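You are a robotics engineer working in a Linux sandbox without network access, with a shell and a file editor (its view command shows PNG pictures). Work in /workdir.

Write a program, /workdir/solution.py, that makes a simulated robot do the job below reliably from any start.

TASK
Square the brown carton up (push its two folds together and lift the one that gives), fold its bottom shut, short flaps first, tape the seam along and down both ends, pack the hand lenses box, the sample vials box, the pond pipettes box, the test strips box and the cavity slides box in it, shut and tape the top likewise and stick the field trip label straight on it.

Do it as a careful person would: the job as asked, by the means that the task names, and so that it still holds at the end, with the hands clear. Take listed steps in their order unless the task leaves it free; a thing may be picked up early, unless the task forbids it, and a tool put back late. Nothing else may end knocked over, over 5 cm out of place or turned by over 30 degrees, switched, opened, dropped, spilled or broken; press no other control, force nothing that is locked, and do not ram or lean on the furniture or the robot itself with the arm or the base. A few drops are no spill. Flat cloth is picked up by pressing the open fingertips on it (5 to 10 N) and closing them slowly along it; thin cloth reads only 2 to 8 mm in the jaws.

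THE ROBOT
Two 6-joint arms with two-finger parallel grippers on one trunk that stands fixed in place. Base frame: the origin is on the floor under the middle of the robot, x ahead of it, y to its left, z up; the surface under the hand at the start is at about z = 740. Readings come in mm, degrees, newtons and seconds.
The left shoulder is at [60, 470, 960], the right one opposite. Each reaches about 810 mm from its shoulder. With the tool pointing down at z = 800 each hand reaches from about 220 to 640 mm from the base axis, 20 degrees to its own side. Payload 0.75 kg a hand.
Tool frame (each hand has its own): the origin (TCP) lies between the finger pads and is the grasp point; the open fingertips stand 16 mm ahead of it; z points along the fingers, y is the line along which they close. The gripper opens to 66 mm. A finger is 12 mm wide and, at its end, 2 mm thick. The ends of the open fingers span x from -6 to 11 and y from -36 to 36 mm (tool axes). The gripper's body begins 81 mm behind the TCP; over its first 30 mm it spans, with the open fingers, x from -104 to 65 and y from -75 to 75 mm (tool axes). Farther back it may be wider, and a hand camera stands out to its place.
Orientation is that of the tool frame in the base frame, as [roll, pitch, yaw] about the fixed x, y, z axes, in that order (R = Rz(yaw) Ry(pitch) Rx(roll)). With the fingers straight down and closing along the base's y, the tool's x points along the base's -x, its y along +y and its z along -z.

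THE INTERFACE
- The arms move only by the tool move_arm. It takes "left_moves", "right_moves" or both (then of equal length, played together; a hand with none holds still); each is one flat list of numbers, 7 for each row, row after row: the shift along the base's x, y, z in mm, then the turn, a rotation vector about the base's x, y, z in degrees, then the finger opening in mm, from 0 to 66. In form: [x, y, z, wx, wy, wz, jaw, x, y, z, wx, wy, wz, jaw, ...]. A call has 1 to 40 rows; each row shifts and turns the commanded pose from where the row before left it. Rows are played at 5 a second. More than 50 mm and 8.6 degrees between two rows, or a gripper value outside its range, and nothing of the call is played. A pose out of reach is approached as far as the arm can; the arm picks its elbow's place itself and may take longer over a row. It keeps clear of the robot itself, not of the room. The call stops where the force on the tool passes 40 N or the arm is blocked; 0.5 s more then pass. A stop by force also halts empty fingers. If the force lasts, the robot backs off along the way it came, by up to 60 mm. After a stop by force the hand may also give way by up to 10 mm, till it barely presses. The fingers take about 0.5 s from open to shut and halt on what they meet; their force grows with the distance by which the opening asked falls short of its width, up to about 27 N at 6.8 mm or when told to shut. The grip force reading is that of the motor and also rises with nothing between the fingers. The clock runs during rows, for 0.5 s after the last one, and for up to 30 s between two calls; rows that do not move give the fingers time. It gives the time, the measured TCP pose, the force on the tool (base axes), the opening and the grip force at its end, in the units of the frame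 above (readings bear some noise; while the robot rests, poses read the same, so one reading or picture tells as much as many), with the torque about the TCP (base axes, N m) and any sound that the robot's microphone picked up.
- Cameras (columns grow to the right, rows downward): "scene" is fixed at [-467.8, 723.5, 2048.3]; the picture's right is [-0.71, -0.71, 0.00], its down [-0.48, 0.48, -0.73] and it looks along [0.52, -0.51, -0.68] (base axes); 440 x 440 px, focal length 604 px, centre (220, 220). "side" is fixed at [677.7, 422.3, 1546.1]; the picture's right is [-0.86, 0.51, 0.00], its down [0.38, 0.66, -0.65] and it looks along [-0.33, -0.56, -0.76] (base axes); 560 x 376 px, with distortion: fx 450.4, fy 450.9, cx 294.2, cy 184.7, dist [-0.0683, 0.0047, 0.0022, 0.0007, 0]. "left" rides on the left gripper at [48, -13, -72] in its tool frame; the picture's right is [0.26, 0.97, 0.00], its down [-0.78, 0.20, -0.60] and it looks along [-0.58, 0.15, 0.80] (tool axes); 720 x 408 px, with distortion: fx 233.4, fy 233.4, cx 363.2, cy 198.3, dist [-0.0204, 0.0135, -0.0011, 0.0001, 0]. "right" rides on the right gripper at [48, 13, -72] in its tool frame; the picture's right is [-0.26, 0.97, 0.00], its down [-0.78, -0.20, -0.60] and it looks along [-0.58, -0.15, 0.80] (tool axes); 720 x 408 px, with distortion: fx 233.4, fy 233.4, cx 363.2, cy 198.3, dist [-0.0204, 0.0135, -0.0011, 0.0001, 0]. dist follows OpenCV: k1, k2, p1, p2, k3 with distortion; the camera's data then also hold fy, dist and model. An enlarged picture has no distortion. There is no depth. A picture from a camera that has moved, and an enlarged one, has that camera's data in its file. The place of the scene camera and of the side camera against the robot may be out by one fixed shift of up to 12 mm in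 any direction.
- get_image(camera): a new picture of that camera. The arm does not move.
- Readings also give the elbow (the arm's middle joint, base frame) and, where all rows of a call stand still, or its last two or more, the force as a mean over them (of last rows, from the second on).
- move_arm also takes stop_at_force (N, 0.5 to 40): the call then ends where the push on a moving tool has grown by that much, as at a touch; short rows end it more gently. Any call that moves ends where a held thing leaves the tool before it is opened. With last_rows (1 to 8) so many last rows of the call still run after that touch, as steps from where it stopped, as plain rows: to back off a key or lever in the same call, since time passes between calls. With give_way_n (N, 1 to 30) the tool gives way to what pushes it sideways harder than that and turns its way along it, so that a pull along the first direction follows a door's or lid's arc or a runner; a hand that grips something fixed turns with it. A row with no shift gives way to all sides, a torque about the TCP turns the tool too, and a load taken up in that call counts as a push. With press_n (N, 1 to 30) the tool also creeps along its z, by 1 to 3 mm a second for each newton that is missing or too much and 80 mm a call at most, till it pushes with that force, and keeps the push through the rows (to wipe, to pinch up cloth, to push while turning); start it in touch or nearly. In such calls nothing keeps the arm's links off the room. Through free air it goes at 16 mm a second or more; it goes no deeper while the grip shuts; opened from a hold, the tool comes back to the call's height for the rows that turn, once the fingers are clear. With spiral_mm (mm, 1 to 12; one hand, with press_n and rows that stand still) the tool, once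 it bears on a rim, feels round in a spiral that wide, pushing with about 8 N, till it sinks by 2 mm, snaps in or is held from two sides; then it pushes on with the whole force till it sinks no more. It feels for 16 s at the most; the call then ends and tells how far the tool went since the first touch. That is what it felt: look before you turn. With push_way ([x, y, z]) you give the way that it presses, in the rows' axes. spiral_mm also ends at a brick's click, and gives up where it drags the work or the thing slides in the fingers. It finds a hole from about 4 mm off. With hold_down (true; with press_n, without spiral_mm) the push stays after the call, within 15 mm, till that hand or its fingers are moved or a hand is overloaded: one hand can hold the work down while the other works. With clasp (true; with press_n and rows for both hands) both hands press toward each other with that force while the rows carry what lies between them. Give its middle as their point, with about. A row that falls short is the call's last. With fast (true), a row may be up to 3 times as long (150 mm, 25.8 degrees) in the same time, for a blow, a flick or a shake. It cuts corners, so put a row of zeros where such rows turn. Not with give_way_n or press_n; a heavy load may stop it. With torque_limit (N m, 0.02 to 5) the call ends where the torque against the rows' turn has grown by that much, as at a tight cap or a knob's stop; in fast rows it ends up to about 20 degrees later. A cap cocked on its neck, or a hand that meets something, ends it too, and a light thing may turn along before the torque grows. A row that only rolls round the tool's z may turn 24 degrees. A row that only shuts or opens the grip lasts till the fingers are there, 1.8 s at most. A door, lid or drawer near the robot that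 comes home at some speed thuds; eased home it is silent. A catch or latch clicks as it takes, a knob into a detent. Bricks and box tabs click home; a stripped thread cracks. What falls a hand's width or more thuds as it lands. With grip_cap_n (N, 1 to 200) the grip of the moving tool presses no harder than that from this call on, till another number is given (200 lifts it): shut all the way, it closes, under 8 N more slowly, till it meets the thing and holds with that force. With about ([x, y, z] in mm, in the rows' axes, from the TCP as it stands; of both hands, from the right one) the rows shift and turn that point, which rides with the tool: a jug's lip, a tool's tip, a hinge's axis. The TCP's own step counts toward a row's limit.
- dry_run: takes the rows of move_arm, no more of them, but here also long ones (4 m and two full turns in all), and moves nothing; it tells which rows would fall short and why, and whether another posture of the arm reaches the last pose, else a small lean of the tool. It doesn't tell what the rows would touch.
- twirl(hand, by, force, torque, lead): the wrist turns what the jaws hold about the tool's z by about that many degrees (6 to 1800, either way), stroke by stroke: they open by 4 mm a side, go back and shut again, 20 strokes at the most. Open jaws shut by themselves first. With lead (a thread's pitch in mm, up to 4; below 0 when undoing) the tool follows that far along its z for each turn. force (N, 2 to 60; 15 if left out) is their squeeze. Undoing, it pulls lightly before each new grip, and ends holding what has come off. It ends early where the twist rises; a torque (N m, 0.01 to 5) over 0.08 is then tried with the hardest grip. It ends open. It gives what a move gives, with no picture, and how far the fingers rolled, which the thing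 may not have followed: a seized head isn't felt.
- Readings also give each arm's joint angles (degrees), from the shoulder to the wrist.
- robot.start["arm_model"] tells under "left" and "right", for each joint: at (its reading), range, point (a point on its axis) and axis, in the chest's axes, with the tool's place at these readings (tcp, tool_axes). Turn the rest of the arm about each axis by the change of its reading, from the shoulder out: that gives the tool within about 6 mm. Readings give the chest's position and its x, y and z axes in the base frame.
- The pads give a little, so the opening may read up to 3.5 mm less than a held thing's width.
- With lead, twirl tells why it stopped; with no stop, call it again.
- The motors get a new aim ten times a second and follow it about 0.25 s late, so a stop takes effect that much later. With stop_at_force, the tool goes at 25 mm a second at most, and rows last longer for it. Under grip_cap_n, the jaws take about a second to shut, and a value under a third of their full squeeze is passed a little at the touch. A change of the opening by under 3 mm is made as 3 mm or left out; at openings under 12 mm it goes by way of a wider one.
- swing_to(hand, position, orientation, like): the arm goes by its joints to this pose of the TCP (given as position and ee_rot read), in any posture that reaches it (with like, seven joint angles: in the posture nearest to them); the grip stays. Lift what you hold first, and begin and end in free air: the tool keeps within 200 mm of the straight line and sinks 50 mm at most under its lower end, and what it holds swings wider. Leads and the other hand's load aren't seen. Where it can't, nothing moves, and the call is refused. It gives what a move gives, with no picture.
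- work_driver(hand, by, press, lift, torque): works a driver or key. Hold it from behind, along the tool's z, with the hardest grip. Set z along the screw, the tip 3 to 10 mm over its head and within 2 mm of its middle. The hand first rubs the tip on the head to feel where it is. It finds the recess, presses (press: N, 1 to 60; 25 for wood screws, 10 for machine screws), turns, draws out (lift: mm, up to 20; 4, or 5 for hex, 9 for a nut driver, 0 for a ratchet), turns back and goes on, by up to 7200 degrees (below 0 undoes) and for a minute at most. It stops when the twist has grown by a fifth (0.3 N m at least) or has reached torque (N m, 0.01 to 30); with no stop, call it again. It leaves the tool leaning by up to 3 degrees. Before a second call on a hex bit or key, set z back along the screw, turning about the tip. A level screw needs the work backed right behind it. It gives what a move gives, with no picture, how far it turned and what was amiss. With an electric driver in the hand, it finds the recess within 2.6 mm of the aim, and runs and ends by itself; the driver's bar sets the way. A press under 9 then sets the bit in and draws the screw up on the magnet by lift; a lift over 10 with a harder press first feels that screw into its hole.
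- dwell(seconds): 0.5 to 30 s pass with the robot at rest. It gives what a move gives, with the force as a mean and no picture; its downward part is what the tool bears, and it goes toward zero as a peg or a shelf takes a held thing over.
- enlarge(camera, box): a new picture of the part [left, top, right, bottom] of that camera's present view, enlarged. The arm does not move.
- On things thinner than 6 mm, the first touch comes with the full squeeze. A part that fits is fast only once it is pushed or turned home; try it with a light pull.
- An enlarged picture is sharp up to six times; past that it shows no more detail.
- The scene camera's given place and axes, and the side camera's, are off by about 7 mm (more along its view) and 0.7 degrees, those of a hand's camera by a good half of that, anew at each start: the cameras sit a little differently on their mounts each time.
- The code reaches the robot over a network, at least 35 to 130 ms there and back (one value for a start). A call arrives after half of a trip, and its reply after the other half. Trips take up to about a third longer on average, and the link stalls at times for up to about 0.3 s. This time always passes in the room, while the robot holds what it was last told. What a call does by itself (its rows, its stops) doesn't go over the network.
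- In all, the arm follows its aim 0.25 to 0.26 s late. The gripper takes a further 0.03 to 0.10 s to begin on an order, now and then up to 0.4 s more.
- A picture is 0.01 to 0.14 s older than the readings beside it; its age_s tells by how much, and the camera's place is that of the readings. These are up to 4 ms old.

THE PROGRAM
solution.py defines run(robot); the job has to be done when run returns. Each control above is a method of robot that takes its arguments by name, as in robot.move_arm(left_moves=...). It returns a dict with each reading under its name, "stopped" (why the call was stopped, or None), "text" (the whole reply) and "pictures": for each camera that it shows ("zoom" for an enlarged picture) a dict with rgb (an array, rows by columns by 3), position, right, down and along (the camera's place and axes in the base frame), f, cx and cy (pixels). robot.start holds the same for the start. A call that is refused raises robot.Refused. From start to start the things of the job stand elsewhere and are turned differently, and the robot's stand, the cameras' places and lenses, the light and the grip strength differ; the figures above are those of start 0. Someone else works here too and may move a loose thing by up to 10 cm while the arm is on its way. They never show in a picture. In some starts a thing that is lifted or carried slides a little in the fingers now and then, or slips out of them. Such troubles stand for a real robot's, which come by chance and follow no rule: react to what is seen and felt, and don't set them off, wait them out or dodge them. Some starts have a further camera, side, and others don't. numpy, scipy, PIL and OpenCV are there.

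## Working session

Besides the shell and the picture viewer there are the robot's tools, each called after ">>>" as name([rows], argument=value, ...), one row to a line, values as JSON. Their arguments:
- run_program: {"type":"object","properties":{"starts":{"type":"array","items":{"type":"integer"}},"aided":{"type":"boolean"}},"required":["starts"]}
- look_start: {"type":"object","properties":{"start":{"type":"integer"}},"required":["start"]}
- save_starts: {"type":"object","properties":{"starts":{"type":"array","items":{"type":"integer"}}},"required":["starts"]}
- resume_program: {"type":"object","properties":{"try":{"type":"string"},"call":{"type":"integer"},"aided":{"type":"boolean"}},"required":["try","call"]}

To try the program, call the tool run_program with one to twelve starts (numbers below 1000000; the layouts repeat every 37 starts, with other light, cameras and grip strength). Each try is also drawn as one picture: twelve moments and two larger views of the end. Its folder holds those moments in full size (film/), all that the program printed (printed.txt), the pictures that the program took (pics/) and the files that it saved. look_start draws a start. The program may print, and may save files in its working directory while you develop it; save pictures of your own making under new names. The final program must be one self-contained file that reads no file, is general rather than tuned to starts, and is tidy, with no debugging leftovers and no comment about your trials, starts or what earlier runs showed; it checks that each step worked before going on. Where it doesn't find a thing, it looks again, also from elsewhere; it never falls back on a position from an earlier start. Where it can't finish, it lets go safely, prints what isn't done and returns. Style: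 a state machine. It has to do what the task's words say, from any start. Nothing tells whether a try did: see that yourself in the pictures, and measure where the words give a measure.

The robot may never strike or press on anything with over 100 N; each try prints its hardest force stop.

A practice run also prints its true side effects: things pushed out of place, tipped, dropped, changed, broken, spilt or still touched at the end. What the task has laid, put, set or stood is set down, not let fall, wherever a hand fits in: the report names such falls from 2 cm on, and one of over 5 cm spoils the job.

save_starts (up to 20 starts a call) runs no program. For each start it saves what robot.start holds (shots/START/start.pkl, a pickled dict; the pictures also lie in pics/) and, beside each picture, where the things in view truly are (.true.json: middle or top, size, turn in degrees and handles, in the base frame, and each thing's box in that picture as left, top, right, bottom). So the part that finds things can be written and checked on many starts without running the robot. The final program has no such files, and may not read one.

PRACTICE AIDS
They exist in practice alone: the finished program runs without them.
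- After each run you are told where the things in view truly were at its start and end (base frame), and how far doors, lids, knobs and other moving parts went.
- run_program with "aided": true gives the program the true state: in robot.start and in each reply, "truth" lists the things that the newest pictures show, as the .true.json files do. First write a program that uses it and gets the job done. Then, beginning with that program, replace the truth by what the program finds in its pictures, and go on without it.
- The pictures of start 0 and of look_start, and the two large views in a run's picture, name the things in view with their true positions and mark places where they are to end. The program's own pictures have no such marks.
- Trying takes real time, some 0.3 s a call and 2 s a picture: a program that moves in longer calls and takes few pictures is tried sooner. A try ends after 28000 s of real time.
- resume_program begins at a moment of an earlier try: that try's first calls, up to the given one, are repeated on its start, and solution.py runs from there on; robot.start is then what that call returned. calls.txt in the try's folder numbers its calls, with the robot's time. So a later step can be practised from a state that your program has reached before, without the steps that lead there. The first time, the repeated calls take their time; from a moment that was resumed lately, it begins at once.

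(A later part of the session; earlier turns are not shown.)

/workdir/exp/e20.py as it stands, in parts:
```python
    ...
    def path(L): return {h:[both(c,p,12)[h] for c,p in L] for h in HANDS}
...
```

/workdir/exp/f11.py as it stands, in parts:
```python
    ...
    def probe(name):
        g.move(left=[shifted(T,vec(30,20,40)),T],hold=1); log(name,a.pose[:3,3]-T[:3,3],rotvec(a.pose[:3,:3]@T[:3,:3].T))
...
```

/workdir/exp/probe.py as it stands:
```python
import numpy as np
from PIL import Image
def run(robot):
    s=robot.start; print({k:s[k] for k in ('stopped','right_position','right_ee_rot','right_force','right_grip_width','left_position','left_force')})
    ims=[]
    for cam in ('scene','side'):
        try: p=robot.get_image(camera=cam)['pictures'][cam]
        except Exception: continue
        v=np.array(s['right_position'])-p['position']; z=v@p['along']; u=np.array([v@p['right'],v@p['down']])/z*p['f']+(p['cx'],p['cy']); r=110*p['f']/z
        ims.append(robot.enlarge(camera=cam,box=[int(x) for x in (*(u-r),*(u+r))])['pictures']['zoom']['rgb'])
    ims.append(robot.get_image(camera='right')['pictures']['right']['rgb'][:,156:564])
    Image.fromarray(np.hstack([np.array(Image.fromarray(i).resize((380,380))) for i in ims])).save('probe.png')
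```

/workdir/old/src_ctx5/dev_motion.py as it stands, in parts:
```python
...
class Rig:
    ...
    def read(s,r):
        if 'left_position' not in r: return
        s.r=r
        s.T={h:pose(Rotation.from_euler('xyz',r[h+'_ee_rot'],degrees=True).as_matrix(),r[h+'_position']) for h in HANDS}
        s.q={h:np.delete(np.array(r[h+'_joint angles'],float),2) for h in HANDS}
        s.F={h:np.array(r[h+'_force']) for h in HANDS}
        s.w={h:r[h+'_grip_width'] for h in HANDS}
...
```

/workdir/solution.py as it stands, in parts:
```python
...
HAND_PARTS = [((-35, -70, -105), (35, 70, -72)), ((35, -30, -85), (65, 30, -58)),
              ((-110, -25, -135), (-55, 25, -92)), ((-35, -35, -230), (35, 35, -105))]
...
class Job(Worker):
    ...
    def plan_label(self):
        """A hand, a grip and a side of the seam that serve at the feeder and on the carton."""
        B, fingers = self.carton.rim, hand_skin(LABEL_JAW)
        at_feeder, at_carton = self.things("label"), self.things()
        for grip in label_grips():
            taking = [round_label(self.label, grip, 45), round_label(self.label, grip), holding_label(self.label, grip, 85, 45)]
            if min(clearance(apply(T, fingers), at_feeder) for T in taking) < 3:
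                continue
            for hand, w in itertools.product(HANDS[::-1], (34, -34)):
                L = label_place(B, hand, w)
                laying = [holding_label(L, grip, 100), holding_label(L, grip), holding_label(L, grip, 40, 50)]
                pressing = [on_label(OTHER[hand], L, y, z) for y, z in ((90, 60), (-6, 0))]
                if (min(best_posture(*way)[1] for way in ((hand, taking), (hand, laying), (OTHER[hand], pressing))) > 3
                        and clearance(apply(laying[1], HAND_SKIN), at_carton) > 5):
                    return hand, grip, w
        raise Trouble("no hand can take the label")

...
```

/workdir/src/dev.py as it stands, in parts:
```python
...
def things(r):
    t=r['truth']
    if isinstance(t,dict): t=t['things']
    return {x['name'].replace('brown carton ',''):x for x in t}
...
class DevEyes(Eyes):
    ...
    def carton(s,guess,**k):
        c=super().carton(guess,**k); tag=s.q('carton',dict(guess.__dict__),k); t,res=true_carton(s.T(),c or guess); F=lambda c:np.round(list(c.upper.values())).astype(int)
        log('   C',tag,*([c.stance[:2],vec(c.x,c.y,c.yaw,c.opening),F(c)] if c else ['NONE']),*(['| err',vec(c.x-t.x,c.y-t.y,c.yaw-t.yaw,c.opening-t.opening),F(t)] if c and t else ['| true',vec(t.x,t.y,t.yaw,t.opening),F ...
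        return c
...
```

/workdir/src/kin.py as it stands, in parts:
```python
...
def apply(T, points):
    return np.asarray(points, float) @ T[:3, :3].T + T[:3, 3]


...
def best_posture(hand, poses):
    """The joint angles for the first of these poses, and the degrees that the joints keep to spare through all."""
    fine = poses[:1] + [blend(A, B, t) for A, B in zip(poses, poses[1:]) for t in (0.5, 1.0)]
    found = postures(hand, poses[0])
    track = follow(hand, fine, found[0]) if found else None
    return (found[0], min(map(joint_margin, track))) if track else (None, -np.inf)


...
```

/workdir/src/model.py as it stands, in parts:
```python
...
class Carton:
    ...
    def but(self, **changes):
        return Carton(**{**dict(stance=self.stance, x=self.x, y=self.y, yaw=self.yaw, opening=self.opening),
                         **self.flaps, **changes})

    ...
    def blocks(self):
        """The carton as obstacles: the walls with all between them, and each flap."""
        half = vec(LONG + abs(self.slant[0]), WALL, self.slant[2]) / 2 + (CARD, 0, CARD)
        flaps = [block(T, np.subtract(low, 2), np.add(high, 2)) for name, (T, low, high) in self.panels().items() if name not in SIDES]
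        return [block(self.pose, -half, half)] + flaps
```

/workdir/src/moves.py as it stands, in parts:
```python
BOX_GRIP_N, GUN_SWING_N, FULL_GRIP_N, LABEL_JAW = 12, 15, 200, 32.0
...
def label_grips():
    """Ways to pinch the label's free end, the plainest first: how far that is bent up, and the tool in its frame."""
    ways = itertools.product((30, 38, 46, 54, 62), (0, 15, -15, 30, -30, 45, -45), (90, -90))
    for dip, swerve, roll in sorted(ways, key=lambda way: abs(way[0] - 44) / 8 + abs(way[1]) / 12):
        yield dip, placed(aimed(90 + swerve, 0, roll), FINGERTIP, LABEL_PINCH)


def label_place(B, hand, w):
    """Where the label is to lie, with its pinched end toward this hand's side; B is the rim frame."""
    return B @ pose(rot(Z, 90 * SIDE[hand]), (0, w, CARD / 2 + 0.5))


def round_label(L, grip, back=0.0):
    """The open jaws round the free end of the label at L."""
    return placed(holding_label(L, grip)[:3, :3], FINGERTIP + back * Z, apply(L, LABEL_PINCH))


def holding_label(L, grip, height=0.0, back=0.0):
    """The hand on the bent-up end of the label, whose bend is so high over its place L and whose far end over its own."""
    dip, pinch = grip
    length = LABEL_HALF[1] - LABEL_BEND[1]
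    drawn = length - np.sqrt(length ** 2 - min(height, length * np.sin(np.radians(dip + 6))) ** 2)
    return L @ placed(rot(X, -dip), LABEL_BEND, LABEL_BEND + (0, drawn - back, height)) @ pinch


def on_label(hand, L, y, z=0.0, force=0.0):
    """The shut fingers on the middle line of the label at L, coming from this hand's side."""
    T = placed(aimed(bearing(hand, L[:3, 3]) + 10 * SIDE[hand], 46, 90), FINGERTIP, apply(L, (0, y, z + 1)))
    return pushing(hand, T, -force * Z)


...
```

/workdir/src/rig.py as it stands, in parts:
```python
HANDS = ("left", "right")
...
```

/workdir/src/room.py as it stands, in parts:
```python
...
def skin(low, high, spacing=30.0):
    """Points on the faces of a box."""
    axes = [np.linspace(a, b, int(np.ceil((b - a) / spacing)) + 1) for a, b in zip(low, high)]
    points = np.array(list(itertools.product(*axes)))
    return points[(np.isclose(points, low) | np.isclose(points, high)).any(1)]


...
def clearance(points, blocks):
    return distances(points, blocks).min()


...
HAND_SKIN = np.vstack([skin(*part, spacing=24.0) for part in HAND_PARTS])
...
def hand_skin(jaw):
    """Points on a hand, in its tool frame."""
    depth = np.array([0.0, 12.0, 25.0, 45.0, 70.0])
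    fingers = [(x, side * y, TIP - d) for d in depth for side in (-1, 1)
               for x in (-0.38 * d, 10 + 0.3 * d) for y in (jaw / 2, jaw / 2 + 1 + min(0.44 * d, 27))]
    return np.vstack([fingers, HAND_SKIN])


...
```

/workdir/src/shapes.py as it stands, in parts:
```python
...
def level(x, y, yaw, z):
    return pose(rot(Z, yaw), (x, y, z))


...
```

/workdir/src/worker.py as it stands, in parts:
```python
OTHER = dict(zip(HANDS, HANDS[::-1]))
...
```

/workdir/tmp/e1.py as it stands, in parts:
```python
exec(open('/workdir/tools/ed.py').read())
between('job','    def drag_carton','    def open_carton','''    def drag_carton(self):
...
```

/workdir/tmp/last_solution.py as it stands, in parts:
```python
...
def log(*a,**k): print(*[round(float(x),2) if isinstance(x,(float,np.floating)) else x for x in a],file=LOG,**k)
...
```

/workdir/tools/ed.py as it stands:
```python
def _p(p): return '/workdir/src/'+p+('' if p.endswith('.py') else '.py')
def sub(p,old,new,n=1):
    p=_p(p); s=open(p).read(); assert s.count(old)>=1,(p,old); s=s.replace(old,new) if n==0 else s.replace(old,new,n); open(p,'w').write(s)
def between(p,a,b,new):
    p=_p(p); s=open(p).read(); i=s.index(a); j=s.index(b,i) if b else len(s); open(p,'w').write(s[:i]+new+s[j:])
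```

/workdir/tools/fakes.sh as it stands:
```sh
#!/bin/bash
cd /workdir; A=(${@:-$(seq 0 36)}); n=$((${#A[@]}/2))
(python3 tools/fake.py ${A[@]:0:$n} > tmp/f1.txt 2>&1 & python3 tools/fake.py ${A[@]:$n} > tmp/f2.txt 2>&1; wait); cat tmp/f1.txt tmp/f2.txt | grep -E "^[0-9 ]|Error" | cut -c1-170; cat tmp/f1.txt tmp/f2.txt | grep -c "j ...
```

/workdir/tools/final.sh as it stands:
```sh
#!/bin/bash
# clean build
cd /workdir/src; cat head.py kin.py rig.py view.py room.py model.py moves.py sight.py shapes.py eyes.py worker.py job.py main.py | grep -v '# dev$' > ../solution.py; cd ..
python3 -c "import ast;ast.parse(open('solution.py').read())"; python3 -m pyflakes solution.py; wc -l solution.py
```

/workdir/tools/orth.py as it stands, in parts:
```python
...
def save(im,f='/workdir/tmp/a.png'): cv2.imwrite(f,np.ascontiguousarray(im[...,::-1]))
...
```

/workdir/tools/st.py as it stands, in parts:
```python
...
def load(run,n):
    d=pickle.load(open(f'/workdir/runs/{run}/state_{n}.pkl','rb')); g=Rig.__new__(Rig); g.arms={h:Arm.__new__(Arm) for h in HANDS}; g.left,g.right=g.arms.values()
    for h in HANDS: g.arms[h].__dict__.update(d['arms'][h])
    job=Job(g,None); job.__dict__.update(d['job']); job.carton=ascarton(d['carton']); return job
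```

```bash
cd /workdir; cp solution.py exp/probe.py; cp old/final_171.py solution.py; python3 -c "
from PIL import Image
import glob
fs=sorted(glob.glob('runs/17[34]_*/probe.png')); print(fs)
im=Image.new('RGB',(1140,760))
for i,f in enumerate(fs): im.paste(Image.open(f),(0,i*380))
im.save('tmp/a.png')"
```

```text
['runs/173_start348310/probe.png', 'runs/174_start466638/probe.png']
```

View /workdir/tmp/a.png

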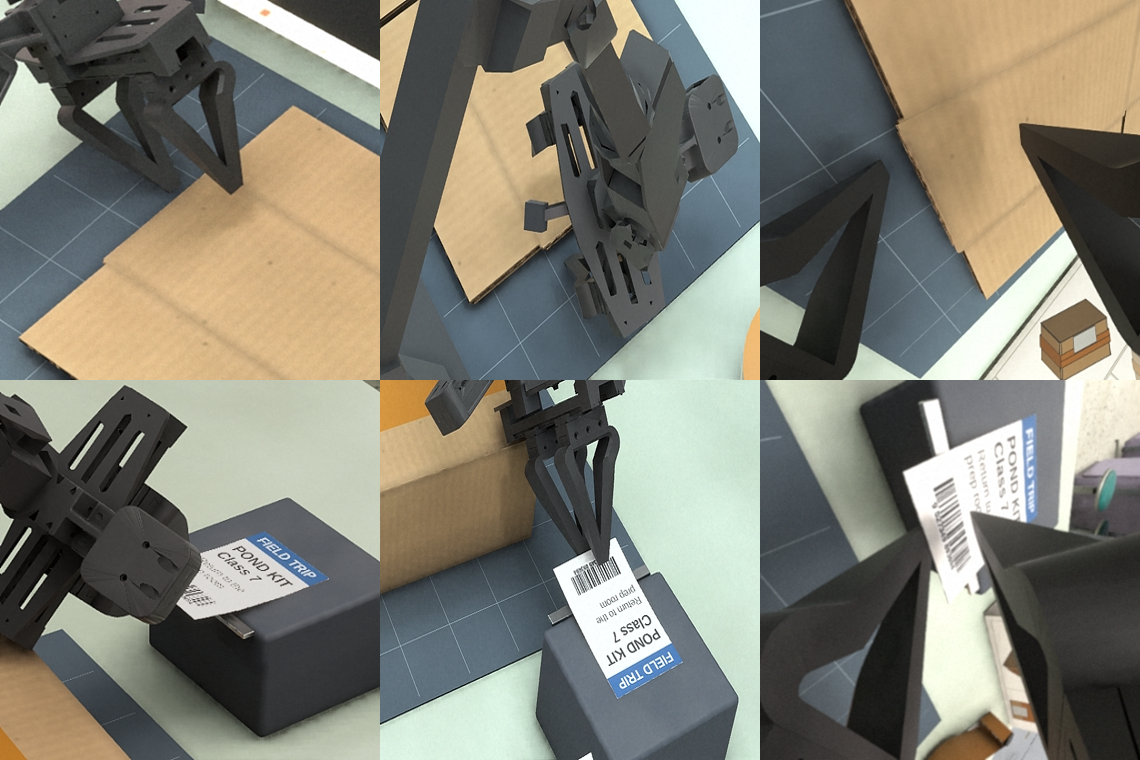

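```bash
cd /workdir; grep -n -B1 -A16 'def hand_skin' src/room.py | cut -c1-200; grep -n 'HAND_SKIN\|hand_skin\|^HAND_\|^BODY' src/*.py | cut -c1-200; grep -n -A9 'def skin\|def clearance' src/room.py | cut -c1-170; grep -n -A12 'def things' src/worker.py | cut -c1-170;  grep -n -A7 'def blocks' src/model.py | cut -c1-170; cat tools/st.py
```

```text
33-
34:def hand_skin(jaw):
35-    """Points on a hand, in its tool frame."""
36-    depth = np.array([0.0, 12.0, 25.0, 45.0, 70.0])
37-    fingers = [(x, side * y, TIP - d) for d in depth for side in (-1, 1)
38-               for x in (-0.38 * d, 10 + 0.3 * d) for y in (jaw / 2, jaw / 2 + 1 + min(0.44 * d, 27))]
39-    return np.vstack([fingers, HAND_SKIN])
40-
41-
42-def forearm(hand, q):
43-    _, elbow, wrist = forward(hand, q)
44-    return pose(frame(wrist - elbow, x=np.cross(Z, wrist - SHOULDER[hand])), elbow)
45-
46-
47-FOREARM_PART = (-28, -28, -30), (28, 28, FOREARM)
48-FOREARM_SKIN = skin(*FOREARM_PART, spacing=60.0)
49-
50-
src/job.py:420:        others, fingers = self.things(name)[1:], hand_skin(OPEN)
src/job.py:544:                    and min(clearance(apply(P, hand_skin(SHUT)), others) for P in way) > 2):
src/job.py:565:            fingers = np.vstack([apply(W, hand_skin(size[1] + 12)) for W in way])
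src/job.py:720:        if clearance(apply(pinch, hand_skin(44)), FIXTURES) > 1 and self.clear_of_body("left", pinch):
src/job.py:1007:        B, fingers = self.carton.rim, hand_skin(LABEL_JAW)
src/job.py:1018:                        and clearance(apply(laying[1], HAND_SKIN), at_carton) > 5):
src/room.py:27:HAND_PARTS = [((-35, -70, -105), (35, 70, -72)), ((35, -30, -85), (65, 30, -58)),
src/room.py:29:HAND_SKIN = np.vstack([skin(*part, spacing=24.0) for part in HAND_PARTS])
src/room.py:34:def hand_skin(jaw):
src/room.py:39:    return np.vstack([fingers, HAND_SKIN])
src/worker.py:37:        return q is not None and clearance(apply(forward(hand, self.rig.arms[hand].command(q))[0], HAND_SKIN), FIXTURES) > 2
src/worker.py:42:        on_tool = np.vstack([hand_skin(max(arm.width, jaw or 0)), self.load.get(hand, np.zeros((0, 3)))])
src/worker.py:66:        if spare < 3 or clearance(arm_skin(hand, joints, hand_skin(OPEN)), blocks) < 40:
src/worker.py:154:            if clearance(apply(arm.pose, hand_skin(arm.width)), self.things()) < 40:
9:def skin(low, high, spacing=30.0):
10-    """Points on the faces of a box."""
11-    axes = [np.linspace(a, b, int(np.ceil((b - a) / spacing)) + 1) for a, b in zip(low, high)]
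12-    points = np.array(list(itertools.product(*axes)))
13-    return points[(np.isclose(points, low) | np.isclose(points, high)).any(1)]
14-
15-
16-def distances(points, blocks):
17-    """The distance from each obstacle (rows) to each point; below zero inside one."""
18-    into, half = map(np.array, zip(*blocks))
--
23:def clearance(points, blocks):
24-    return distances(points, blocks).min()
25-
26-
27-HAND_PARTS = [((-35, -70, -105), (35, 70, -72)), ((35, -30, -85), (65, 30, -58)),
28-              ((-110, -25, -135), (-55, 25, -92)), ((-35, -35, -230), (35, 35, -105))]
29-HAND_SKIN = np.vstack([skin(*part, spacing=24.0) for part in HAND_PARTS])
30-FIXTURES = [block(np.eye(4), (-500, -1200, 0), (1200, 1200, TABLE)),
31-            block(np.eye(4), (-300, -700, 0), (183, 700, 842))]
32-
19:    def things(self, *left_out):
20-        """The fixed and the loose things as obstacles."""
21-        blocks = FIXTURES + self.box_blocks(*left_out)
22-        if self.carton and "carton" not in left_out:
23-            blocks += self.carton.blocks()
24-            if self.carton.end == "top" and self.boxes:
25-                blocks += self.carton.folded(left=SPLAYED).blocks()
26-        if self.gun is not None and "gun" not in left_out:
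27-            blocks += [block(self.gun, *part) for part in GUN_PARTS]
28-        if self.label is not None:
29-            blocks.append(block(self.label, *FEEDER))
30-            if "label" not in left_out:
31-                blocks += [block(self.label, *part) for part in ROUND_FEEDER]
101:    def blocks(self):
102-        """The carton as obstacles: the walls with all between them, and each flap."""
103-        half = vec(LONG + abs(self.slant[0]), WALL, self.slant[2]) / 2 + (CARD, 0, CARD)
104-        flaps = [block(T, np.subtract(low, 2), np.add(high, 2)) for name, (T, low, high) in self.panels().items() if name not in SIDES]
105-        return [block(self.pose, -half, half)] + flaps
# load(RUN,n) -> job with a fake rig in that state (no robot)
exec(open('/workdir/tools/lib.py').read())
class _R: pass
def load(run,n):
    d=pickle.load(open(f'/workdir/runs/{run}/state_{n}.pkl','rb')); g=Rig.__new__(Rig); g.arms={h:Arm.__new__(Arm) for h in HANDS}; g.left,g.right=g.arms.values()
    for h in HANDS: g.arms[h].__dict__.update(d['arms'][h])
    job=Job(g,None); job.__dict__.update(d['job']); job.carton=ascarton(d['carton']); return job
```

```bash
cd /workdir; cat > tmp/lp.py <<'E'
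exec(open('/workdir/tools/st.py').read())
import re
FINE=np.vstack([skin((-35,-75,-108),(35,75,-79),4.0)])
def plan(self,margin):
    B, fingers = self.carton.rim, hand_skin(LABEL_JAW)
    at_feeder, at_carton = self.things("label"), self.things()
    for k,grip in enumerate(label_grips()):
        taking = [round_label(self.label, grip, 45), round_label(self.label, grip), holding_label(self.label, grip, 85, 45)]
        if min(clearance(apply(T, fingers), at_feeder) for T in taking) < 3: continue
        c=min(clearance(apply(T, HAND_SKIN), self.carton.blocks()) for T in taking); f=min(clearance(apply(T, FINE), self.carton.blocks()) for T in taking)
        if f<margin: continue
        for hand, w in itertools.product(HANDS[::-1], (34, -34)):
            L = label_place(B, hand, w)
            laying = [holding_label(L, grip, 100), holding_label(L, grip), holding_label(L, grip, 40, 50)]
            pressing = [on_label(OTHER[hand], L, y, z) for y, z in ((90, 60), (-6, 0))]
            if (min(best_posture(*way)[1] for way in ((hand, taking), (hand, laying), (OTHER[hand], pressing))) > 3 and clearance(apply(laying[1], HAND_SKIN), at_carton) > 5):
                return f"{hand[0]} dip{grip[0]} sw{np.degrees(np.arctan2(-grip[1][0,2],grip[1][1,2])):.0f} c{c:.0f} fine{f:.0f}"
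seen=set(); n=0
for run in sorted(glob.glob('/workdir/runs/1[2-6]*'),reverse=True):
    if not os.path.exists(run+'/log.txt'): continue
    m=re.findall(r'== fetch_label (\d+)',open(run+'/log.txt').read()); s=int(run.split('start')[-1])
    if not m or s in seen or not os.path.exists(f'{run}/state_{m[0]}.pkl'): continue
    seen.add(s); job=load(os.path.basename(run),int(m[0])); a,b=plan(job,-99),plan(job,5); n+=1
    if a!=b: print(os.path.basename(run),s%37,a,'->',b)
print(n,len({s%37 for s in seen}))
job.carton=job.carton.but(x=383,y=-148,yaw=-92); job.label=level(609,-54,-87,815); job.gun=None; print(plan(job,-99),'->',plan(job,5))
E
python3 tmp/lp.py
```

```text
168_start7418 18 r dip38 sw15 c9 fine4 -> r dip54 sw15 c42 fine37
144_start80 6 l dip46 sw-15 c10 fine3 -> l dip46 sw-15 c15 fine9
51 25
r dip54 sw-0 c8 fine10 -> r dip54 sw-0 c8 fine10
```

```bash
cd /workdir; python3 - <<'E'
exec(open('/workdir/tools/ed.py').read())
sub('job','''serve at the feeder and on the carton."""
        B, fingers''','''serve at the feeder and on the carton; roomy ones come first."""
        B, fingers''')
sub('job','''        for grip in label_grips():
''','''        for room, grip in itertools.product((12, 3), label_grips()):
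''')
sub('job','''            if min(clearance(apply(T, fingers), at_feeder) for T in taking) < 3:
''','''            if any(clearance(apply(T, fingers), at_feeder) < 3 or clearance(apply(T, HAND_SKIN), self.carton.blocks()) < room
                   for T in taking):
''')
E
cat >> tmp/lp.py <<'E'
print('--- new planner'); seen=set(); import collections; C=collections.Counter()
for run in sorted(glob.glob('/workdir/runs/1[2-6]*'),reverse=True):
    if not os.path.exists(run+'/log.txt'): continue
    m=re.findall(r'== fetch_label (\d+)',open(run+'/log.txt').read()); s=int(run.split('start')[-1])
    if not m or s in seen or not os.path.exists(f'{run}/state_{m[0]}.pkl'): continue
    seen.add(s); job=load(os.path.basename(run),int(m[0])); a=plan(job,-99); hand,grip,w=job.plan_label()
    b=f"{hand[0]} dip{grip[0]} sw{np.degrees(np.arctan2(-grip[1][0,2],grip[1][1,2])):.0f}"; C[' '.join(a.split()[:3])]+=1
    if not a.startswith(b): print(os.path.basename(run),s%37,a,'->',b)
print(C)
E
python3 tmp/lp.py | sed -n '/---/,$p'; tools/final.sh 2>/dev/null; diff solution.py old/final_171.py; cp solution.py old/final_175.py; cp -r src old/src_ctx20b
```

```text
--- new planner
168_start7436 36 r dip54 sw-0 c7 fine10 -> r dip62 sw-0
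168_start7434 34 r dip54 sw-0 c8 fine11 -> r dip62 sw-0
168_start7432 32 r dip54 sw-0 c9 fine12 -> r dip62 sw-0
168_start7418 18 r dip38 sw15 c9 fine4 -> r dip54 sw15
168_start7400 0 r dip54 sw-0 c8 fine11 -> r dip62 sw-0
162_start7417 17 l dip46 sw-0 c8 fine9 -> l dip46 sw-15
162_start7403 3 r dip38 sw-0 c9 fine7 -> r dip54 sw-0
162_start7402 2 r dip54 sw-0 c10 fine13 -> r dip62 sw-0
160_start7426 26 r dip54 sw-0 c10 fine11 -> r dip62 sw15
160_start7419 19 r dip54 sw-0 c11 fine13 -> r dip62 sw-0
160_start7404 4 r dip54 sw-0 c11 fine14 -> r dip62 sw-0
145_start113 2 r dip54 sw-0 c9 fine12 -> r dip62 sw-0
145_start111 0 r dip54 sw-0 c8 fine11 -> r dip62 sw-0
144_start91 17 l dip46 sw-0 c6 fine7 -> l dip54 sw-0
141_start78 4 r dip54 sw-0 c11 fine13 -> r dip62 sw-0
141_start110 36 r dip54 sw-0 c8 fine11 -> r dip62 sw-0
141_start108 34 r dip54 sw-0 c8 fine11 -> r dip62 sw-0
141_start106 32 r dip54 sw-0 c9 fine12 -> r dip62 sw-0
139_start63 26 r dip54 sw-0 c9 fine11 -> r dip62 sw15
134_start19 19 r dip54 sw-0 c11 fine13 -> r dip62 sw-0
134_start18 18 r dip38 sw15 c11 fine6 -> r dip54 sw15
Counter({'r dip54 sw-0': 26, 'r dip46 sw-0': 8, 'l dip46 sw-0': 7, 'r dip38 sw15': 4, 'l dip46 sw-15': 2, 'r dip38 sw-0': 2, 'r dip62 sw-0': 1, 'r dip62 sw-15': 1})
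2809 solution.py
2705c2705
<         """A hand, a grip and a side of the seam that serve at the feeder and on the carton; roomy ones come first."""
---
>         """A hand, a grip and a side of the seam that serve at the feeder and on the carton."""
2708c2708
<         for room, grip in itertools.product((12, 3), label_grips()):
---
>         for grip in label_grips():
2710,2711c2710
<             if any(clearance(apply(T, fingers), at_feeder) < 3 or clearance(apply(T, HAND_SKIN), self.carton.blocks()) < room
<                    for T in taking):
---
>             if min(clearance(apply(T, fingers), at_feeder) for T in taking) < 3:
```

```bash
cd /workdir; python3 - <<'E'
exec(open('/workdir/tools/ed.py').read())
sub('job','itertools.product((12, 3), label_grips())','itertools.product((8, 0), label_grips())')
sub('job','clearance(apply(T, HAND_SKIN), self.carton.blocks()) < room','clearance(apply(T, RAIL_SKIN), self.carton.blocks()) < room')
sub('room','''for part in HAND_PARTS])
''','''for part in HAND_PARTS])
RAIL_SKIN = skin((-35, -75, -108), (35, 75, -79), spacing=4.0)
''')
E
cat >> tmp/lp.py <<'E'
job.carton=job.carton.but(x=383,y=-148,yaw=-92); L=level(609,-54,-87,815); g=next(label_grips()); T=round_label(L,g)
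print('true case dip',g[0],clearance(apply(T,HAND_SKIN),job.carton.blocks()),clearance(apply(T,RAIL_SKIN),job.carton.blocks()))
E
python3 tmp/lp.py | sed -n '/---/,$p' | grep -v Counter; tools/fakes.sh 2>&1 | tail -2; tools/final.sh 2>/dev/null; diff solution.py old/final_171.py | grep -c '^[<>]'; cp solution.py old/final_175.py; rm -rf old/src_ctx20b; cp -r src old/src_ctx20b; python3 -c "print([l+37*k for l,k in zip((31,18,6,17,3,0,1,2,8,9,11,13),range(3001,30000,2003))])"
```

```text
--- new planner
168_start7418 18 r dip38 sw15 c9 fine4 -> r dip54 sw15
162_start7403 3 r dip38 sw-0 c9 fine7 -> r dip54 sw-0
160_start7429 29 r dip46 sw-0 c13 fine8 -> r dip54 sw-0
144_start91 17 l dip46 sw-0 c6 fine7 -> r dip54 sw-0
144_start84 10 r dip54 sw-0 c4 fine7 -> r dip62 sw15
134_start18 18 r dip38 sw15 c11 fine6 -> r dip54 sw15
true case dip 46 -0.22228241296618023 -3.7948200758559096
7 pulled hand lenses [491.9  90.5]
37
2810 solution.py
8
[111068, 185166, 259265, 333387, 407484, 481592, 555704, 629816, 703933, 778045, 852158, 926271]
```

>>> run_program(starts=[466638,185166,259265,333387,407484,481592,555704,629816,703933,778046,852158,926271])

```text
start 466638: the program ran to its end; ended at 1172 s after 852 calls; force stops 1, the hardest at 46 N; side effects: none; picture: runs/175_start466638/film.png
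truly, at the start (base frame, mm): brown carton middle [430.0, -120.0, 743.0], turned -86.0 degrees; hand lenses box middle [326.0, 172.0, 756.0], turned -122.0 degrees; brown carton inside top [390.0, -122.0, 815.0], turned -86.0 degrees; sample vials box middle [479.0, 251.0, 757.0], turned -94.0 degrees; pond pipettes box middle [341.0, 304.0, 754.0], turned -179.0 degrees; test strips box middle [494.0, 135.0, 753.0], turned 140.0 degrees; cavity slides box middle [640.0, 184.0, 751.0], turned -126.0 degrees; field trip label middle [609.0, -54.0, 815.0], turned -87.0 degrees; brown carton front bottom flap middle [349.0, -125.0, 743.0], turned to 0.0 degrees (shut 90.0, open 0.0); brown carton left bottom flap middle [350.0, -89.0, 750.0], turned to 0.0 degrees (shut 90.0, open 0.0); brown carton left wall middle [428.0, -85.0, 750.0], turned to 2.0 degrees (shut 90.0, open 0.0); brown carton back bottom flap middle [358.0, -264.0, 752.0], turned to 0.0 degrees (shut 90.0, open 0.0); brown carton back wall middle [439.0, -259.0, 752.0], turned to 178.0 degrees (shut 90.0, open 0.0); brown carton front top flap middle [511.0, -114.0, 743.0], turned to 0.0 degrees (shut 90.0, open 0.0); brown carton left top flap middle [505.0, -80.0, 750.0], turned to 0.0 degrees (shut 90.0, open 0.0); brown carton back top flap middle [520.0, -254.0, 752.0], turned to 0.0 degrees (shut 90.0, open 0.0)
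truly, at the end (base frame, mm): brown carton middle [444.0, -157.0, 789.0], turned -96.0 degrees; hand lenses box middle [374.0, -112.0, 765.0], turned 175.0 degrees; brown carton inside top [373.0, -150.0, 749.0], turned -96.0 degrees; sample vials box middle [366.0, -181.0, 765.0], turned 175.0 degrees; pond pipettes box middle [364.0, -147.0, 795.0], turned 172.0 degrees; test strips box middle [357.0, -98.0, 794.0], turned 174.0 degrees; cavity slides box middle [349.0, -199.0, 794.0], turned 175.0 degrees; field trip label middle [404.0, -154.0, 836.0], turned -5.0 degrees; red tape gun middle [474.0, -463.0, 769.0], turned 11.0 degrees; brown carton right top flap middle [364.0, -223.0, 831.0], turned to 89.9 degrees (shut 90.0, open 0.0); brown carton right wall middle [362.0, -259.0, 789.0], turned to 87.2 degrees (shut 90.0, open 0.0); brown carton back top flap middle [336.0, -153.0, 834.0], turned to 90.1 degrees (shut 90.0, open 0.0); brown carton front top flap middle [409.0, -153.0, 834.0], turned to 90.2 degrees (shut 90.0, open 0.0); brown carton back wall middle [301.0, -149.0, 789.0], turned to 92.8 degrees (shut 90.0, open 0.0)
truly, parts that move: brown carton front bottom flap turns from 90 (shut) to 0 (open) degrees: 0 at the start, -2.3 to 90.4 on the way, 90 at the end; brown carton left bottom flap turns from 90 (shut) to 0 (open) degrees: 0 at the start, 0 to 106.7 on the way, 89.7 at the end; brown carton left wall turns from 90 (shut) to 0 (open) degrees: 2 at the start, 2 to 135 on the way, 87.2 at the end; brown carton back bottom flap turns from 90 (shut) to 0 (open) degrees: 0 at the start, -8.9 to 90.2 on the way, 90 at the end; brown carton back wall turns from 90 (shut) to 0 (open) degrees: 178 at the start, 45 to 178 on the way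, 92.8 at the end; brown carton front top flap turns from 90 (shut) to 0 (open) degrees: 0 at the start, -100.1 to 90.2 on the way, 90.2 at the end; brown carton left top flap turns from 90 (shut) to 0 (open) degrees: 0 at the start, -60.9 to 109.4 on the way, 89.9 at the end; brown carton back top flap turns from 90 (shut) to 0 (open) degrees: 0 at the start, -75 to 90.4 on the way, 90.1 at the end
pack_boxes: a move fell short: stopped in row 4 (left hand): the force on the tool passed its limit at 46 N (the readings are from after the stop); the commanded pose is now the measured one
The job is done.

start 185166: the program ran to its end; ended at 1228 s after 900 calls; force stops 0; side effects: none; picture: runs/175_start185166/film.png
truly, at the start (base frame, mm): brown carton middle [394.0, -146.0, 743.0], turned -53.0 degrees; hand lenses box middle [337.0, 88.0, 756.0], turned -1.0 degrees; brown carton inside top [362.0, -170.0, 815.0], turned -53.0 degrees; sample vials box middle [476.0, 81.0, 757.0], turned 60.0 degrees; pond pipettes box middle [401.0, 225.0, 754.0], turned -112.0 degrees; test strips box middle [293.0, 188.0, 753.0], turned -129.0 degrees; cavity slides box middle [528.0, 201.0, 751.0], turned 95.0 degrees; field trip label middle [653.0, -79.0, 815.0], turned -111.0 degrees; brown carton back bottom flap middle [413.0, -306.0, 752.0], turned to 0.0 degrees (shut 90.0, open 0.0); brown carton back wall middle [478.0, -257.0, 752.0], turned to 178.0 degrees (shut 90.0, open 0.0); brown carton front bottom flap middle [329.0, -195.0, 743.0], turned to 0.0 degrees (shut 90.0, open 0.0); brown carton left bottom flap middle [311.0, -165.0, 750.0], turned to 0.0 degrees (shut 90.0, open 0.0); brown carton left wall middle [372.0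, -118.0, 750.0], turned to 2.0 degrees (shut 90.0, open 0.0); brown carton back top flap middle [543.0, -208.0, 752.0], turned to 0.0 degrees (shut 90.0, open 0.0); brown carton front top flap middle [458.0, -97.0, 743.0], turned to 0.0 degrees (shut 90.0, open 0.0); brown carton left top flap middle [434.0, -71.0, 750.0], turned to 0.0 degrees (shut 90.0, open 0.0)
truly, at the end (base frame, mm): brown carton middle [446.0, -155.0, 789.0], turned -93.0 degrees; hand lenses box middle [373.0, -117.0, 764.0], turned 177.0 degrees; brown carton inside top [375.0, -152.0, 749.0], turned -93.0 degrees; pond pipettes box middle [369.0, -156.0, 795.0], turned 176.0 degrees; test strips box middle [359.0, -103.0, 794.0], turned 177.0 degrees; cavity slides box middle [355.0, -203.0, 794.0], turned 177.0 degrees; field trip label middle [407.0, -154.0, 837.0], turned -3.0 degrees; red tape gun middle [441.0, -557.0, 769.0], turned 29.0 degrees; brown carton right top flap middle [369.0, -226.0, 831.0], turned to 90.0 degrees (shut 90.0, open 0.0); brown carton right wall middle [369.0, -262.0, 789.0], turned to 87.3 degrees (shut 90.0, open 0.0); brown carton back top flap middle [338.0, -157.0, 834.0], turned to 90.2 degrees (shut 90.0, open 0.0); brown carton front top flap middle [411.0, -154.0, 834.0], turned to 90.3 degrees (shut 90.0, open 0.0); brown carton right bottom flap middle [369.0, -226.0, 747.0], turned to 89.7 degrees (shut 90.0, open 0.0); brown carton back wall middle [303.0, -155.0, 789.0], turned to 92.7 degrees (shut 90.0, open 0.0)
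truly, parts that move: brown carton back bottom flap turns from 90 (shut) to 0 (open) degrees: 0 at the start, -8.7 to 90.2 on the way, 90 at the end; brown carton back wall turns from 90 (shut) to 0 (open) degrees: 178 at the start, 45 to 178 on the way, 92.7 at the end; brown carton front bottom flap turns from 90 (shut) to 0 (open) degrees: 0 at the start, -3 to 90.4 on the way, 90 at the end; brown carton left bottom flap turns from 90 (shut) to 0 (open) degrees: 0 at the start, 0 to 104.3 on the way, 89.7 at the end; brown carton left wall turns from 90 (shut) to 0 (open) degrees: 2 at the start, 2 to 135 on the way, 87.3 at the end; brown carton back top flap turns from 90 (shut) to 0 (open) degrees: 0 at the start, -75.7 to 90.3 on the way, 90.2 at the end; brown carton front top flap turns from 90 (shut) to 0 (open) degrees: 0 at the start, -100.4 to 90.3 on the way, 90.3 at the end; brown carton left top flap turns from 90 (shut) to 0 (open) degrees: 0 at the start, -59.3 to 106.9 on the way, 89.9 at the end
pack_boxes: the hand lenses box is not in the jaws
The job is done.

start 259265: the program ran to its end; ended at 1302 s after 925 calls; force stops 0; side effects: none; picture: runs/175_start259265/film.png
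truly, at the start (base frame, mm): brown carton middle [358.0, -195.0, 743.0], turned -96.0 degrees; hand lenses box middle [368.0, 31.0, 756.0], turned 90.0 degrees; brown carton inside top [319.0, -191.0, 815.0], turned -96.0 degrees; sample vials box middle [491.0, 51.0, 757.0], turned 72.0 degrees; pond pipettes box middle [417.0, 201.0, 754.0], turned 137.0 degrees; test strips box middle [288.0, 131.0, 753.0], turned 90.0 degrees; cavity slides box middle [293.0, 253.0, 751.0], turned -77.0 degrees; field trip label middle [598.0, -88.0, 815.0], turned -112.0 degrees; brown carton back top flap middle [423.0, -344.0, 752.0], turned to 0.0 degrees (shut 90.0, open 0.0); brown carton back wall middle [342.0, -334.0, 752.0], turned to 178.0 degrees (shut 90.0, open 0.0); brown carton front top flap middle [439.0, -204.0, 743.0], turned to 0.0 degrees (shut 90.0, open 0.0); brown carton left top flap middle [439.0, -169.0, 750.0], turned to 0.0 degrees (shut 90.0, open 0.0); brown carton left wall middle [362.0, -160.0, 750.0], turned to 2.0 degrees (shut 90.0, open 0.0); brown carton back bottom flap middle [262.0, -325.0, 752.0], turned to 0.0 degrees (shut 90.0, open 0.0); brown carton front bottom flap middle [277.0, -186.0, 743.0], turned to 0.0 degrees (shut 90.0, open 0.0); brown carton left bottom flap middle [285.0, -152.0, 750.0], turned to 0.0 degrees (shut 90.0, open 0.0)
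truly, at the end (base frame, mm): brown carton middle [434.0, -155.0, 789.0], turned -96.0 degrees; brown carton inside top [363.0, -148.0, 749.0], turned -96.0 degrees; sample vials box middle [361.0, -186.0, 765.0], turned -7.0 degrees; pond pipettes box middle [359.0, -149.0, 793.0], turned 172.0 degrees; test strips box middle [356.0, -98.0, 794.0], turned 172.0 degrees; cavity slides box middle [344.0, -203.0, 794.0], turned 174.0 degrees; field trip label middle [331.0, -149.0, 837.0], turned 174.0 degrees; red tape gun middle [406.0, -617.0, 769.0], turned -6.0 degrees; brown carton right top flap middle [354.0, -222.0, 831.0], turned to 89.9 degrees (shut 90.0, open 0.0); brown carton right wall middle [352.0, -258.0, 789.0], turned to 87.2 degrees (shut 90.0, open 0.0); brown carton back top flap middle [326.0, -151.0, 834.0], turned to 90.2 degrees (shut 90.0, open 0.0); brown carton front top flap middle [399.0, -152.0, 835.0], turned to 90.0 degrees (shut 90.0, open 0.0); brown carton right bottom flap middle [354.0, -222.0, 747.0], turned to 89.7 degrees (shut 90.0, open 0.0)
truly, parts that move: brown carton back top flap turns from 90 (shut) to 0 (open) degrees: 0 at the start, -62 to 90.3 on the way, 90.2 at the end; brown carton back wall turns from 90 (shut) to 0 (open) degrees: 178 at the start, 45 to 178 on the way, 92.8 at the end; brown carton front top flap turns from 90 (shut) to 0 (open) degrees: 0 at the start, -98.6 to 90.1 on the way, 90 at the end; brown carton left top flap turns from 90 (shut) to 0 (open) degrees: 0 at the start, -56.7 to 108.7 on the way, 89.9 at the end; brown carton left wall turns from 90 (shut) to 0 (open) degrees: 2 at the start, 2 to 135 on the way, 87.2 at the end; brown carton back bottom flap turns from 90 (shut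) to 0 (open) degrees: 0 at the start, -7.2 to 90.1 on the way, 90 at the end; brown carton front bottom flap turns from 90 (shut) to 0 (open) degrees: 0 at the start, -2.8 to 90.4 on the way, 90 at the end; brown carton left bottom flap turns from 90 (shut) to 0 (open) degrees: 0 at the start, 0 to 105 on the way, 89.7 at the end
clear_site: a move fell short: stopped in row 6 (left hand): the held thing left the tool; the commanded pose is now the measured one
pack_boxes: the sample vials box is not in the jaws
The job is done.

start 333387: the program ran to its end; ended at 1102 s after 788 calls; force stops 0; side effects: none; picture: runs/175_start333387/film.png
truly, at the start (base frame, mm): brown carton middle [336.0, -130.0, 743.0], turned -96.0 degrees; hand lenses box middle [310.0, 114.0, 756.0], turned -177.0 degrees; brown carton inside top [297.0, -126.0, 815.0], turned -96.0 degrees; sample vials box middle [274.0, 245.0, 757.0], turned 27.0 degrees; pond pipettes box middle [394.0, 274.0, 754.0], turned -152.0 degrees; test strips box middle [558.0, 225.0, 753.0], turned -111.0 degrees; cavity slides box middle [572.0, 91.0, 751.0], turned 36.0 degrees; field trip label middle [562.0, -37.0, 815.0], turned -99.0 degrees; brown carton left wall middle [340.0, -95.0, 750.0], turned to 2.0 degrees (shut 90.0, open 0.0); brown carton left bottom flap middle [262.0, -88.0, 750.0], turned to 0.0 degrees (shut 90.0, open 0.0); brown carton front bottom flap middle [255.0, -122.0, 743.0], turned to 0.0 degrees (shut 90.0, open 0.0); brown carton left top flap middle [417.0, -103.0, 750.0], turned to 0.0 degrees (shut 90.0, open 0.0); brown carton back bottom flap middle [241.0, -261.0, 752.0], turned to 0.0 degrees (shut 90.0, open 0.0); brown carton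 back wall middle [322.0, -269.0, 752.0], turned to 178.0 degrees (shut 90.0, open 0.0); brown carton front top flap middle [417.0, -138.0, 743.0], turned to 0.0 degrees (shut 90.0, open 0.0); brown carton right bottom flap middle [242.0, -297.0, 746.0], turned to -0.0 degrees (shut 90.0, open 0.0)
truly, at the end (base frame, mm): brown carton middle [446.0, -146.0, 789.0], turned -91.0 degrees; hand lenses box middle [381.0, -112.0, 764.0], turned 179.0 degrees; brown carton inside top [374.0, -145.0, 749.0], turned -91.0 degrees; pond pipettes box middle [372.0, -148.0, 796.0], turned 176.0 degrees; test strips box middle [365.0, -100.0, 794.0], turned 178.0 degrees; cavity slides box middle [361.0, -200.0, 794.0], turned 178.0 degrees; field trip label middle [406.0, -148.0, 837.0], turned 0.0 degrees; red tape gun middle [408.0, -513.0, 769.0], turned 9.0 degrees; brown carton right top flap middle [372.0, -219.0, 831.0], turned to 89.8 degrees (shut 90.0, open 0.0); brown carton right wall middle [373.0, -255.0, 789.0], turned to 87.2 degrees (shut 90.0, open 0.0); brown carton back top flap middle [338.0, -151.0, 834.0], turned to 90.2 degrees (shut 90.0, open 0.0); brown carton right bottom flap middle [372.0, -219.0, 747.0], turned to 89.7 degrees (shut 90.0, open 0.0); brown carton front top flap middle [411.0, -145.0, 834.0], turned to 90.2 degrees (shut 90.0, open 0.0)
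truly, parts that move: brown carton left wall turns from 90 (shut) to 0 (open) degrees: 2 at the start, 2 to 135 on the way, 87.2 at the end; brown carton left bottom flap turns from 90 (shut) to 0 (open) degrees: 0 at the start, -2.3 to 105.2 on the way, 89.7 at the end; brown carton front bottom flap turns from 90 (shut) to 0 (open) degrees: 0 at the start, -4.4 to 90.4 on the way, 90 at the end; brown carton left top flap turns from 90 (shut) to 0 (open) degrees: 0 at the start, -58.2 to 106.9 on the way, 89.8 at the end; brown carton back bottom flap turns from 90 (shut) to 0 (open) degrees: 0 at the start, -8.4 to 90.2 on the way, 90 at the end; brown carton back wall turns from 90 (shut) to 0 (open) degrees: 178 at the start, 45 to 178 on the way, 92.8 at the end; brown carton front top flap turns from 90 (shut) to 0 (open) degrees: 0 at the start, -95.4 to 90.2 on the way, 90.2 at the end; brown carton right bottom flap turns from 90 (shut) to 0 (open) degrees: -0 at the start, -0 to 108.8 on the way, 89.7 at the end
The job is done.

start 407484: the program ran to its end; ended at 1246 s after 846 calls; force stops 0; side effects: none; picture: runs/175_start407484/film.png
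truly, at the start (base frame, mm): brown carton middle [352.0, -262.0, 743.0], turned -100.0 degrees; hand lenses box middle [301.0, 65.0, 756.0], turned 169.0 degrees; brown carton inside top [313.0, -256.0, 815.0], turned -100.0 degrees; sample vials box middle [374.0, -25.0, 757.0], turned -18.0 degrees; pond pipettes box middle [400.0, 89.0, 754.0], turned -89.0 degrees; test strips box middle [520.0, 184.0, 753.0], turned 179.0 degrees; cavity slides box middle [500.0, 88.0, 751.0], turned 158.0 degrees; field trip label middle [635.0, -134.0, 815.0], turned -106.0 degrees; brown carton left wall middle [358.0, -228.0, 750.0], turned to 2.0 degrees (shut 90.0, open 0.0); brown carton left top flap middle [434.0, -241.0, 750.0], turned to 0.0 degrees (shut 90.0, open 0.0); brown carton front top flap middle [432.0, -276.0, 743.0], turned to 0.0 degrees (shut 90.0, open 0.0); brown carton left bottom flap middle [281.0, -215.0, 750.0], turned to 0.0 degrees (shut 90.0, open 0.0); brown carton front bottom flap middle [271.0, -249.0, 743.0], turned to 0.0 degrees (shut 90.0, open 0.0); brown carton back wall middle [328.0, -400.0, 752.0], turned to 178.0 degrees (shut 90.0, open 0.0); brown carton back top flap middle [408.0, -414.0, 752.0], turned to 0.0 degrees (shut 90.0, open 0.0); brown carton back bottom flap middle [248.0, -386.0, 752.0], turned to 0.0 degrees (shut 90.0, open 0.0)
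truly, at the end (base frame, mm): brown carton middle [423.0, -171.0, 789.0], turned -96.0 degrees; hand lenses box middle [356.0, -130.0, 764.0], turned 174.0 degrees; brown carton inside top [352.0, -163.0, 749.0], turned -96.0 degrees; sample vials box middle [349.0, -199.0, 765.0], turned 174.0 degrees; pond pipettes box middle [349.0, -167.0, 796.0], turned 175.0 degrees; test strips box middle [344.0, -112.0, 794.0], turned 174.0 degrees; cavity slides box middle [330.0, -219.0, 794.0], turned 174.0 degrees; field trip label middle [385.0, -168.0, 837.0], turned -7.0 degrees; brown carton right top flap middle [342.0, -236.0, 831.0], turned to 89.9 degrees (shut 90.0, open 0.0); brown carton right wall middle [339.0, -272.0, 789.0], turned to 87.3 degrees (shut 90.0, open 0.0); red tape gun middle [488.0, -627.0, 769.0], turned 9.0 degrees; brown carton back top flap middle [315.0, -165.0, 834.0], turned to 90.2 degrees (shut 90.0, open 0.0); brown carton front top flap middle [388.0, -167.0, 834.0], turned to 90.3 degrees (shut 90.0, open 0.0); brown carton back wall middle [280.0, -161.0, 789.0], turned to 92.7 degrees (shut 90.0, open 0.0)
truly, parts that move: brown carton left wall turns from 90 (shut) to 0 (open) degrees: 2 at the start, 2 to 135 on the way, 87.3 at the end; brown carton left top flap turns from 90 (shut) to 0 (open) degrees: 0 at the start, -57.9 to 109 on the way, 89.9 at the end; brown carton front top flap turns from 90 (shut) to 0 (open) degrees: 0 at the start, -100.1 to 90.4 on the way, 90.3 at the end; brown carton left bottom flap turns from 90 (shut) to 0 (open) degrees: 0 at the start, 0 to 105.8 on the way, 89.7 at the end; brown carton front bottom flap turns from 90 (shut) to 0 (open) degrees: 0 at the start, -2.6 to 90.4 on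 the way, 90 at the end; brown carton back wall turns from 90 (shut) to 0 (open) degrees: 178 at the start, 45 to 178 on the way, 92.7 at the end; brown carton back top flap turns from 90 (shut) to 0 (open) degrees: 0 at the start, -60.5 to 90.3 on the way, 90.2 at the end; brown carton back bottom flap turns from 90 (shut) to 0 (open) degrees: 0 at the start, -8.5 to 90.3 on the way, 90 at the end
The job is done.

start 481592: the program ran to its end; ended at 1270 s after 963 calls; force stops 0; side effects: none; picture: runs/175_start481592/film.png
truly, at the start (base frame, mm): brown carton middle [408.0, -200.0, 743.0], turned -93.0 degrees; hand lenses box middle [578.0, 85.0, 756.0], turned 77.0 degrees; brown carton inside top [368.0, -198.0, 815.0], turned -93.0 degrees; sample vials box middle [414.0, 18.0, 757.0], turned 75.0 degrees; pond pipettes box middle [253.0, 156.0, 754.0], turned 160.0 degrees; test strips box middle [377.0, 167.0, 753.0], turned 95.0 degrees; cavity slides box middle [273.0, 33.0, 751.0], turned 64.0 degrees; field trip label middle [548.0, -129.0, 815.0], turned -90.0 degrees; brown carton back wall middle [401.0, -340.0, 752.0], turned to 178.0 degrees (shut 90.0, open 0.0); brown carton back top flap middle [482.0, -344.0, 752.0], turned to 0.0 degrees (shut 90.0, open 0.0); brown carton right wall middle [399.0, -375.0, 746.0], turned to 2.0 degrees (shut 90.0, open 0.0); brown carton back bottom flap middle [319.0, -336.0, 752.0], turned to 0.0 degrees (shut 90.0, open 0.0); brown carton left wall middle [410.0, -165.0, 750.0], turned to 2.0 degrees (shut 90.0, open 0.0); brown carton front top flap middle [489.0, -205.0, 743.0], turned to 0.0 degrees (shut 90.0, open 0.0); brown carton right top flap middle [476.0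, -379.0, 746.0], turned to -0.0 degrees (shut 90.0, open 0.0); brown carton left top flap middle [487.0, -169.0, 750.0], turned to 0.0 degrees (shut 90.0, open 0.0)
truly, at the end (base frame, mm): brown carton middle [435.0, -144.0, 789.0], turned -90.0 degrees; hand lenses box middle [360.0, -111.0, 765.0], turned -179.0 degrees; brown carton inside top [363.0, -144.0, 749.0], turned -90.0 degrees; sample vials box middle [362.0, -180.0, 766.0], turned -178.0 degrees; pond pipettes box middle [360.0, -147.0, 796.0], turned 176.0 degrees; test strips box middle [346.0, -95.0, 794.0], turned -179.0 degrees; cavity slides box middle [348.0, -203.0, 794.0], turned 180.0 degrees; field trip label middle [548.0, -129.0, 815.0], turned -90.0 degrees; brown carton right top flap middle [365.0, -276.0, 859.0], turned to -37.3 degrees (shut 90.0, open 0.0); red tape gun middle [432.0, -593.0, 769.0], turned 18.0 degrees; brown carton right wall middle [364.0, -254.0, 789.0], turned to 87.5 degrees (shut 90.0, open 0.0); brown carton back top flap middle [271.0, -150.0, 864.0], turned to -35.7 degrees (shut 90.0, open 0.0); brown carton right bottom flap middle [362.0, -218.0, 747.0], turned to 89.8 degrees (shut 90.0, open 0.0); brown carton front top flap middle [462.0, -144.0, 858.0], turned to -49.0 degrees (shut 90.0, open 0.0)
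truly, parts that move: brown carton back wall turns from 90 (shut) to 0 (open) degrees: 178 at the start, 45 to 178 on the way, 92.5 at the end; brown carton back top flap turns from 90 (shut) to 0 (open) degrees: 0 at the start, -72.8 to 4.3 on the way, -35.7 at the end; brown carton right wall turns from 90 (shut) to 0 (open) degrees: 2 at the start, 2 to 135 on the way, 87.5 at the end; brown carton back bottom flap turns from 90 (shut) to 0 (open) degrees: 0 at the start, -9.7 to 90.3 on the way, 90.1 at the end; brown carton left wall turns from 90 (shut) to 0 (open) degrees: 2 at the start, 2 to 135 on the way, 87.5 at the end; brown carton front top flap turns from 90 (shut) to 0 (open) degrees: 0 at the start, -96.6 to 1.1 on the way, -49 at the end; brown carton right top flap turns from 90 (shut) to 0 (open) degrees: -0 at the start, -76.2 to -0 on the way, -37.3 at the end; brown carton left top flap turns from 90 (shut) to 0 (open) degrees: 0 at the start, -56 to 0 on the way, -26.7 at the end
clear_site: the pond pipettes box is not in the jaws
pack_boxes: the cavity slides box does not show in the carton
take_stock: the cavity slides box is not to be seen
take_stock: the cavity slides box is not to be seen
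take_stock: the cavity slides box is not to be seen
take_stock: the cavity slides box is not to be seen
take_stock: the cavity slides box is not to be seen
take_stock: the cavity slides box is not to be seen
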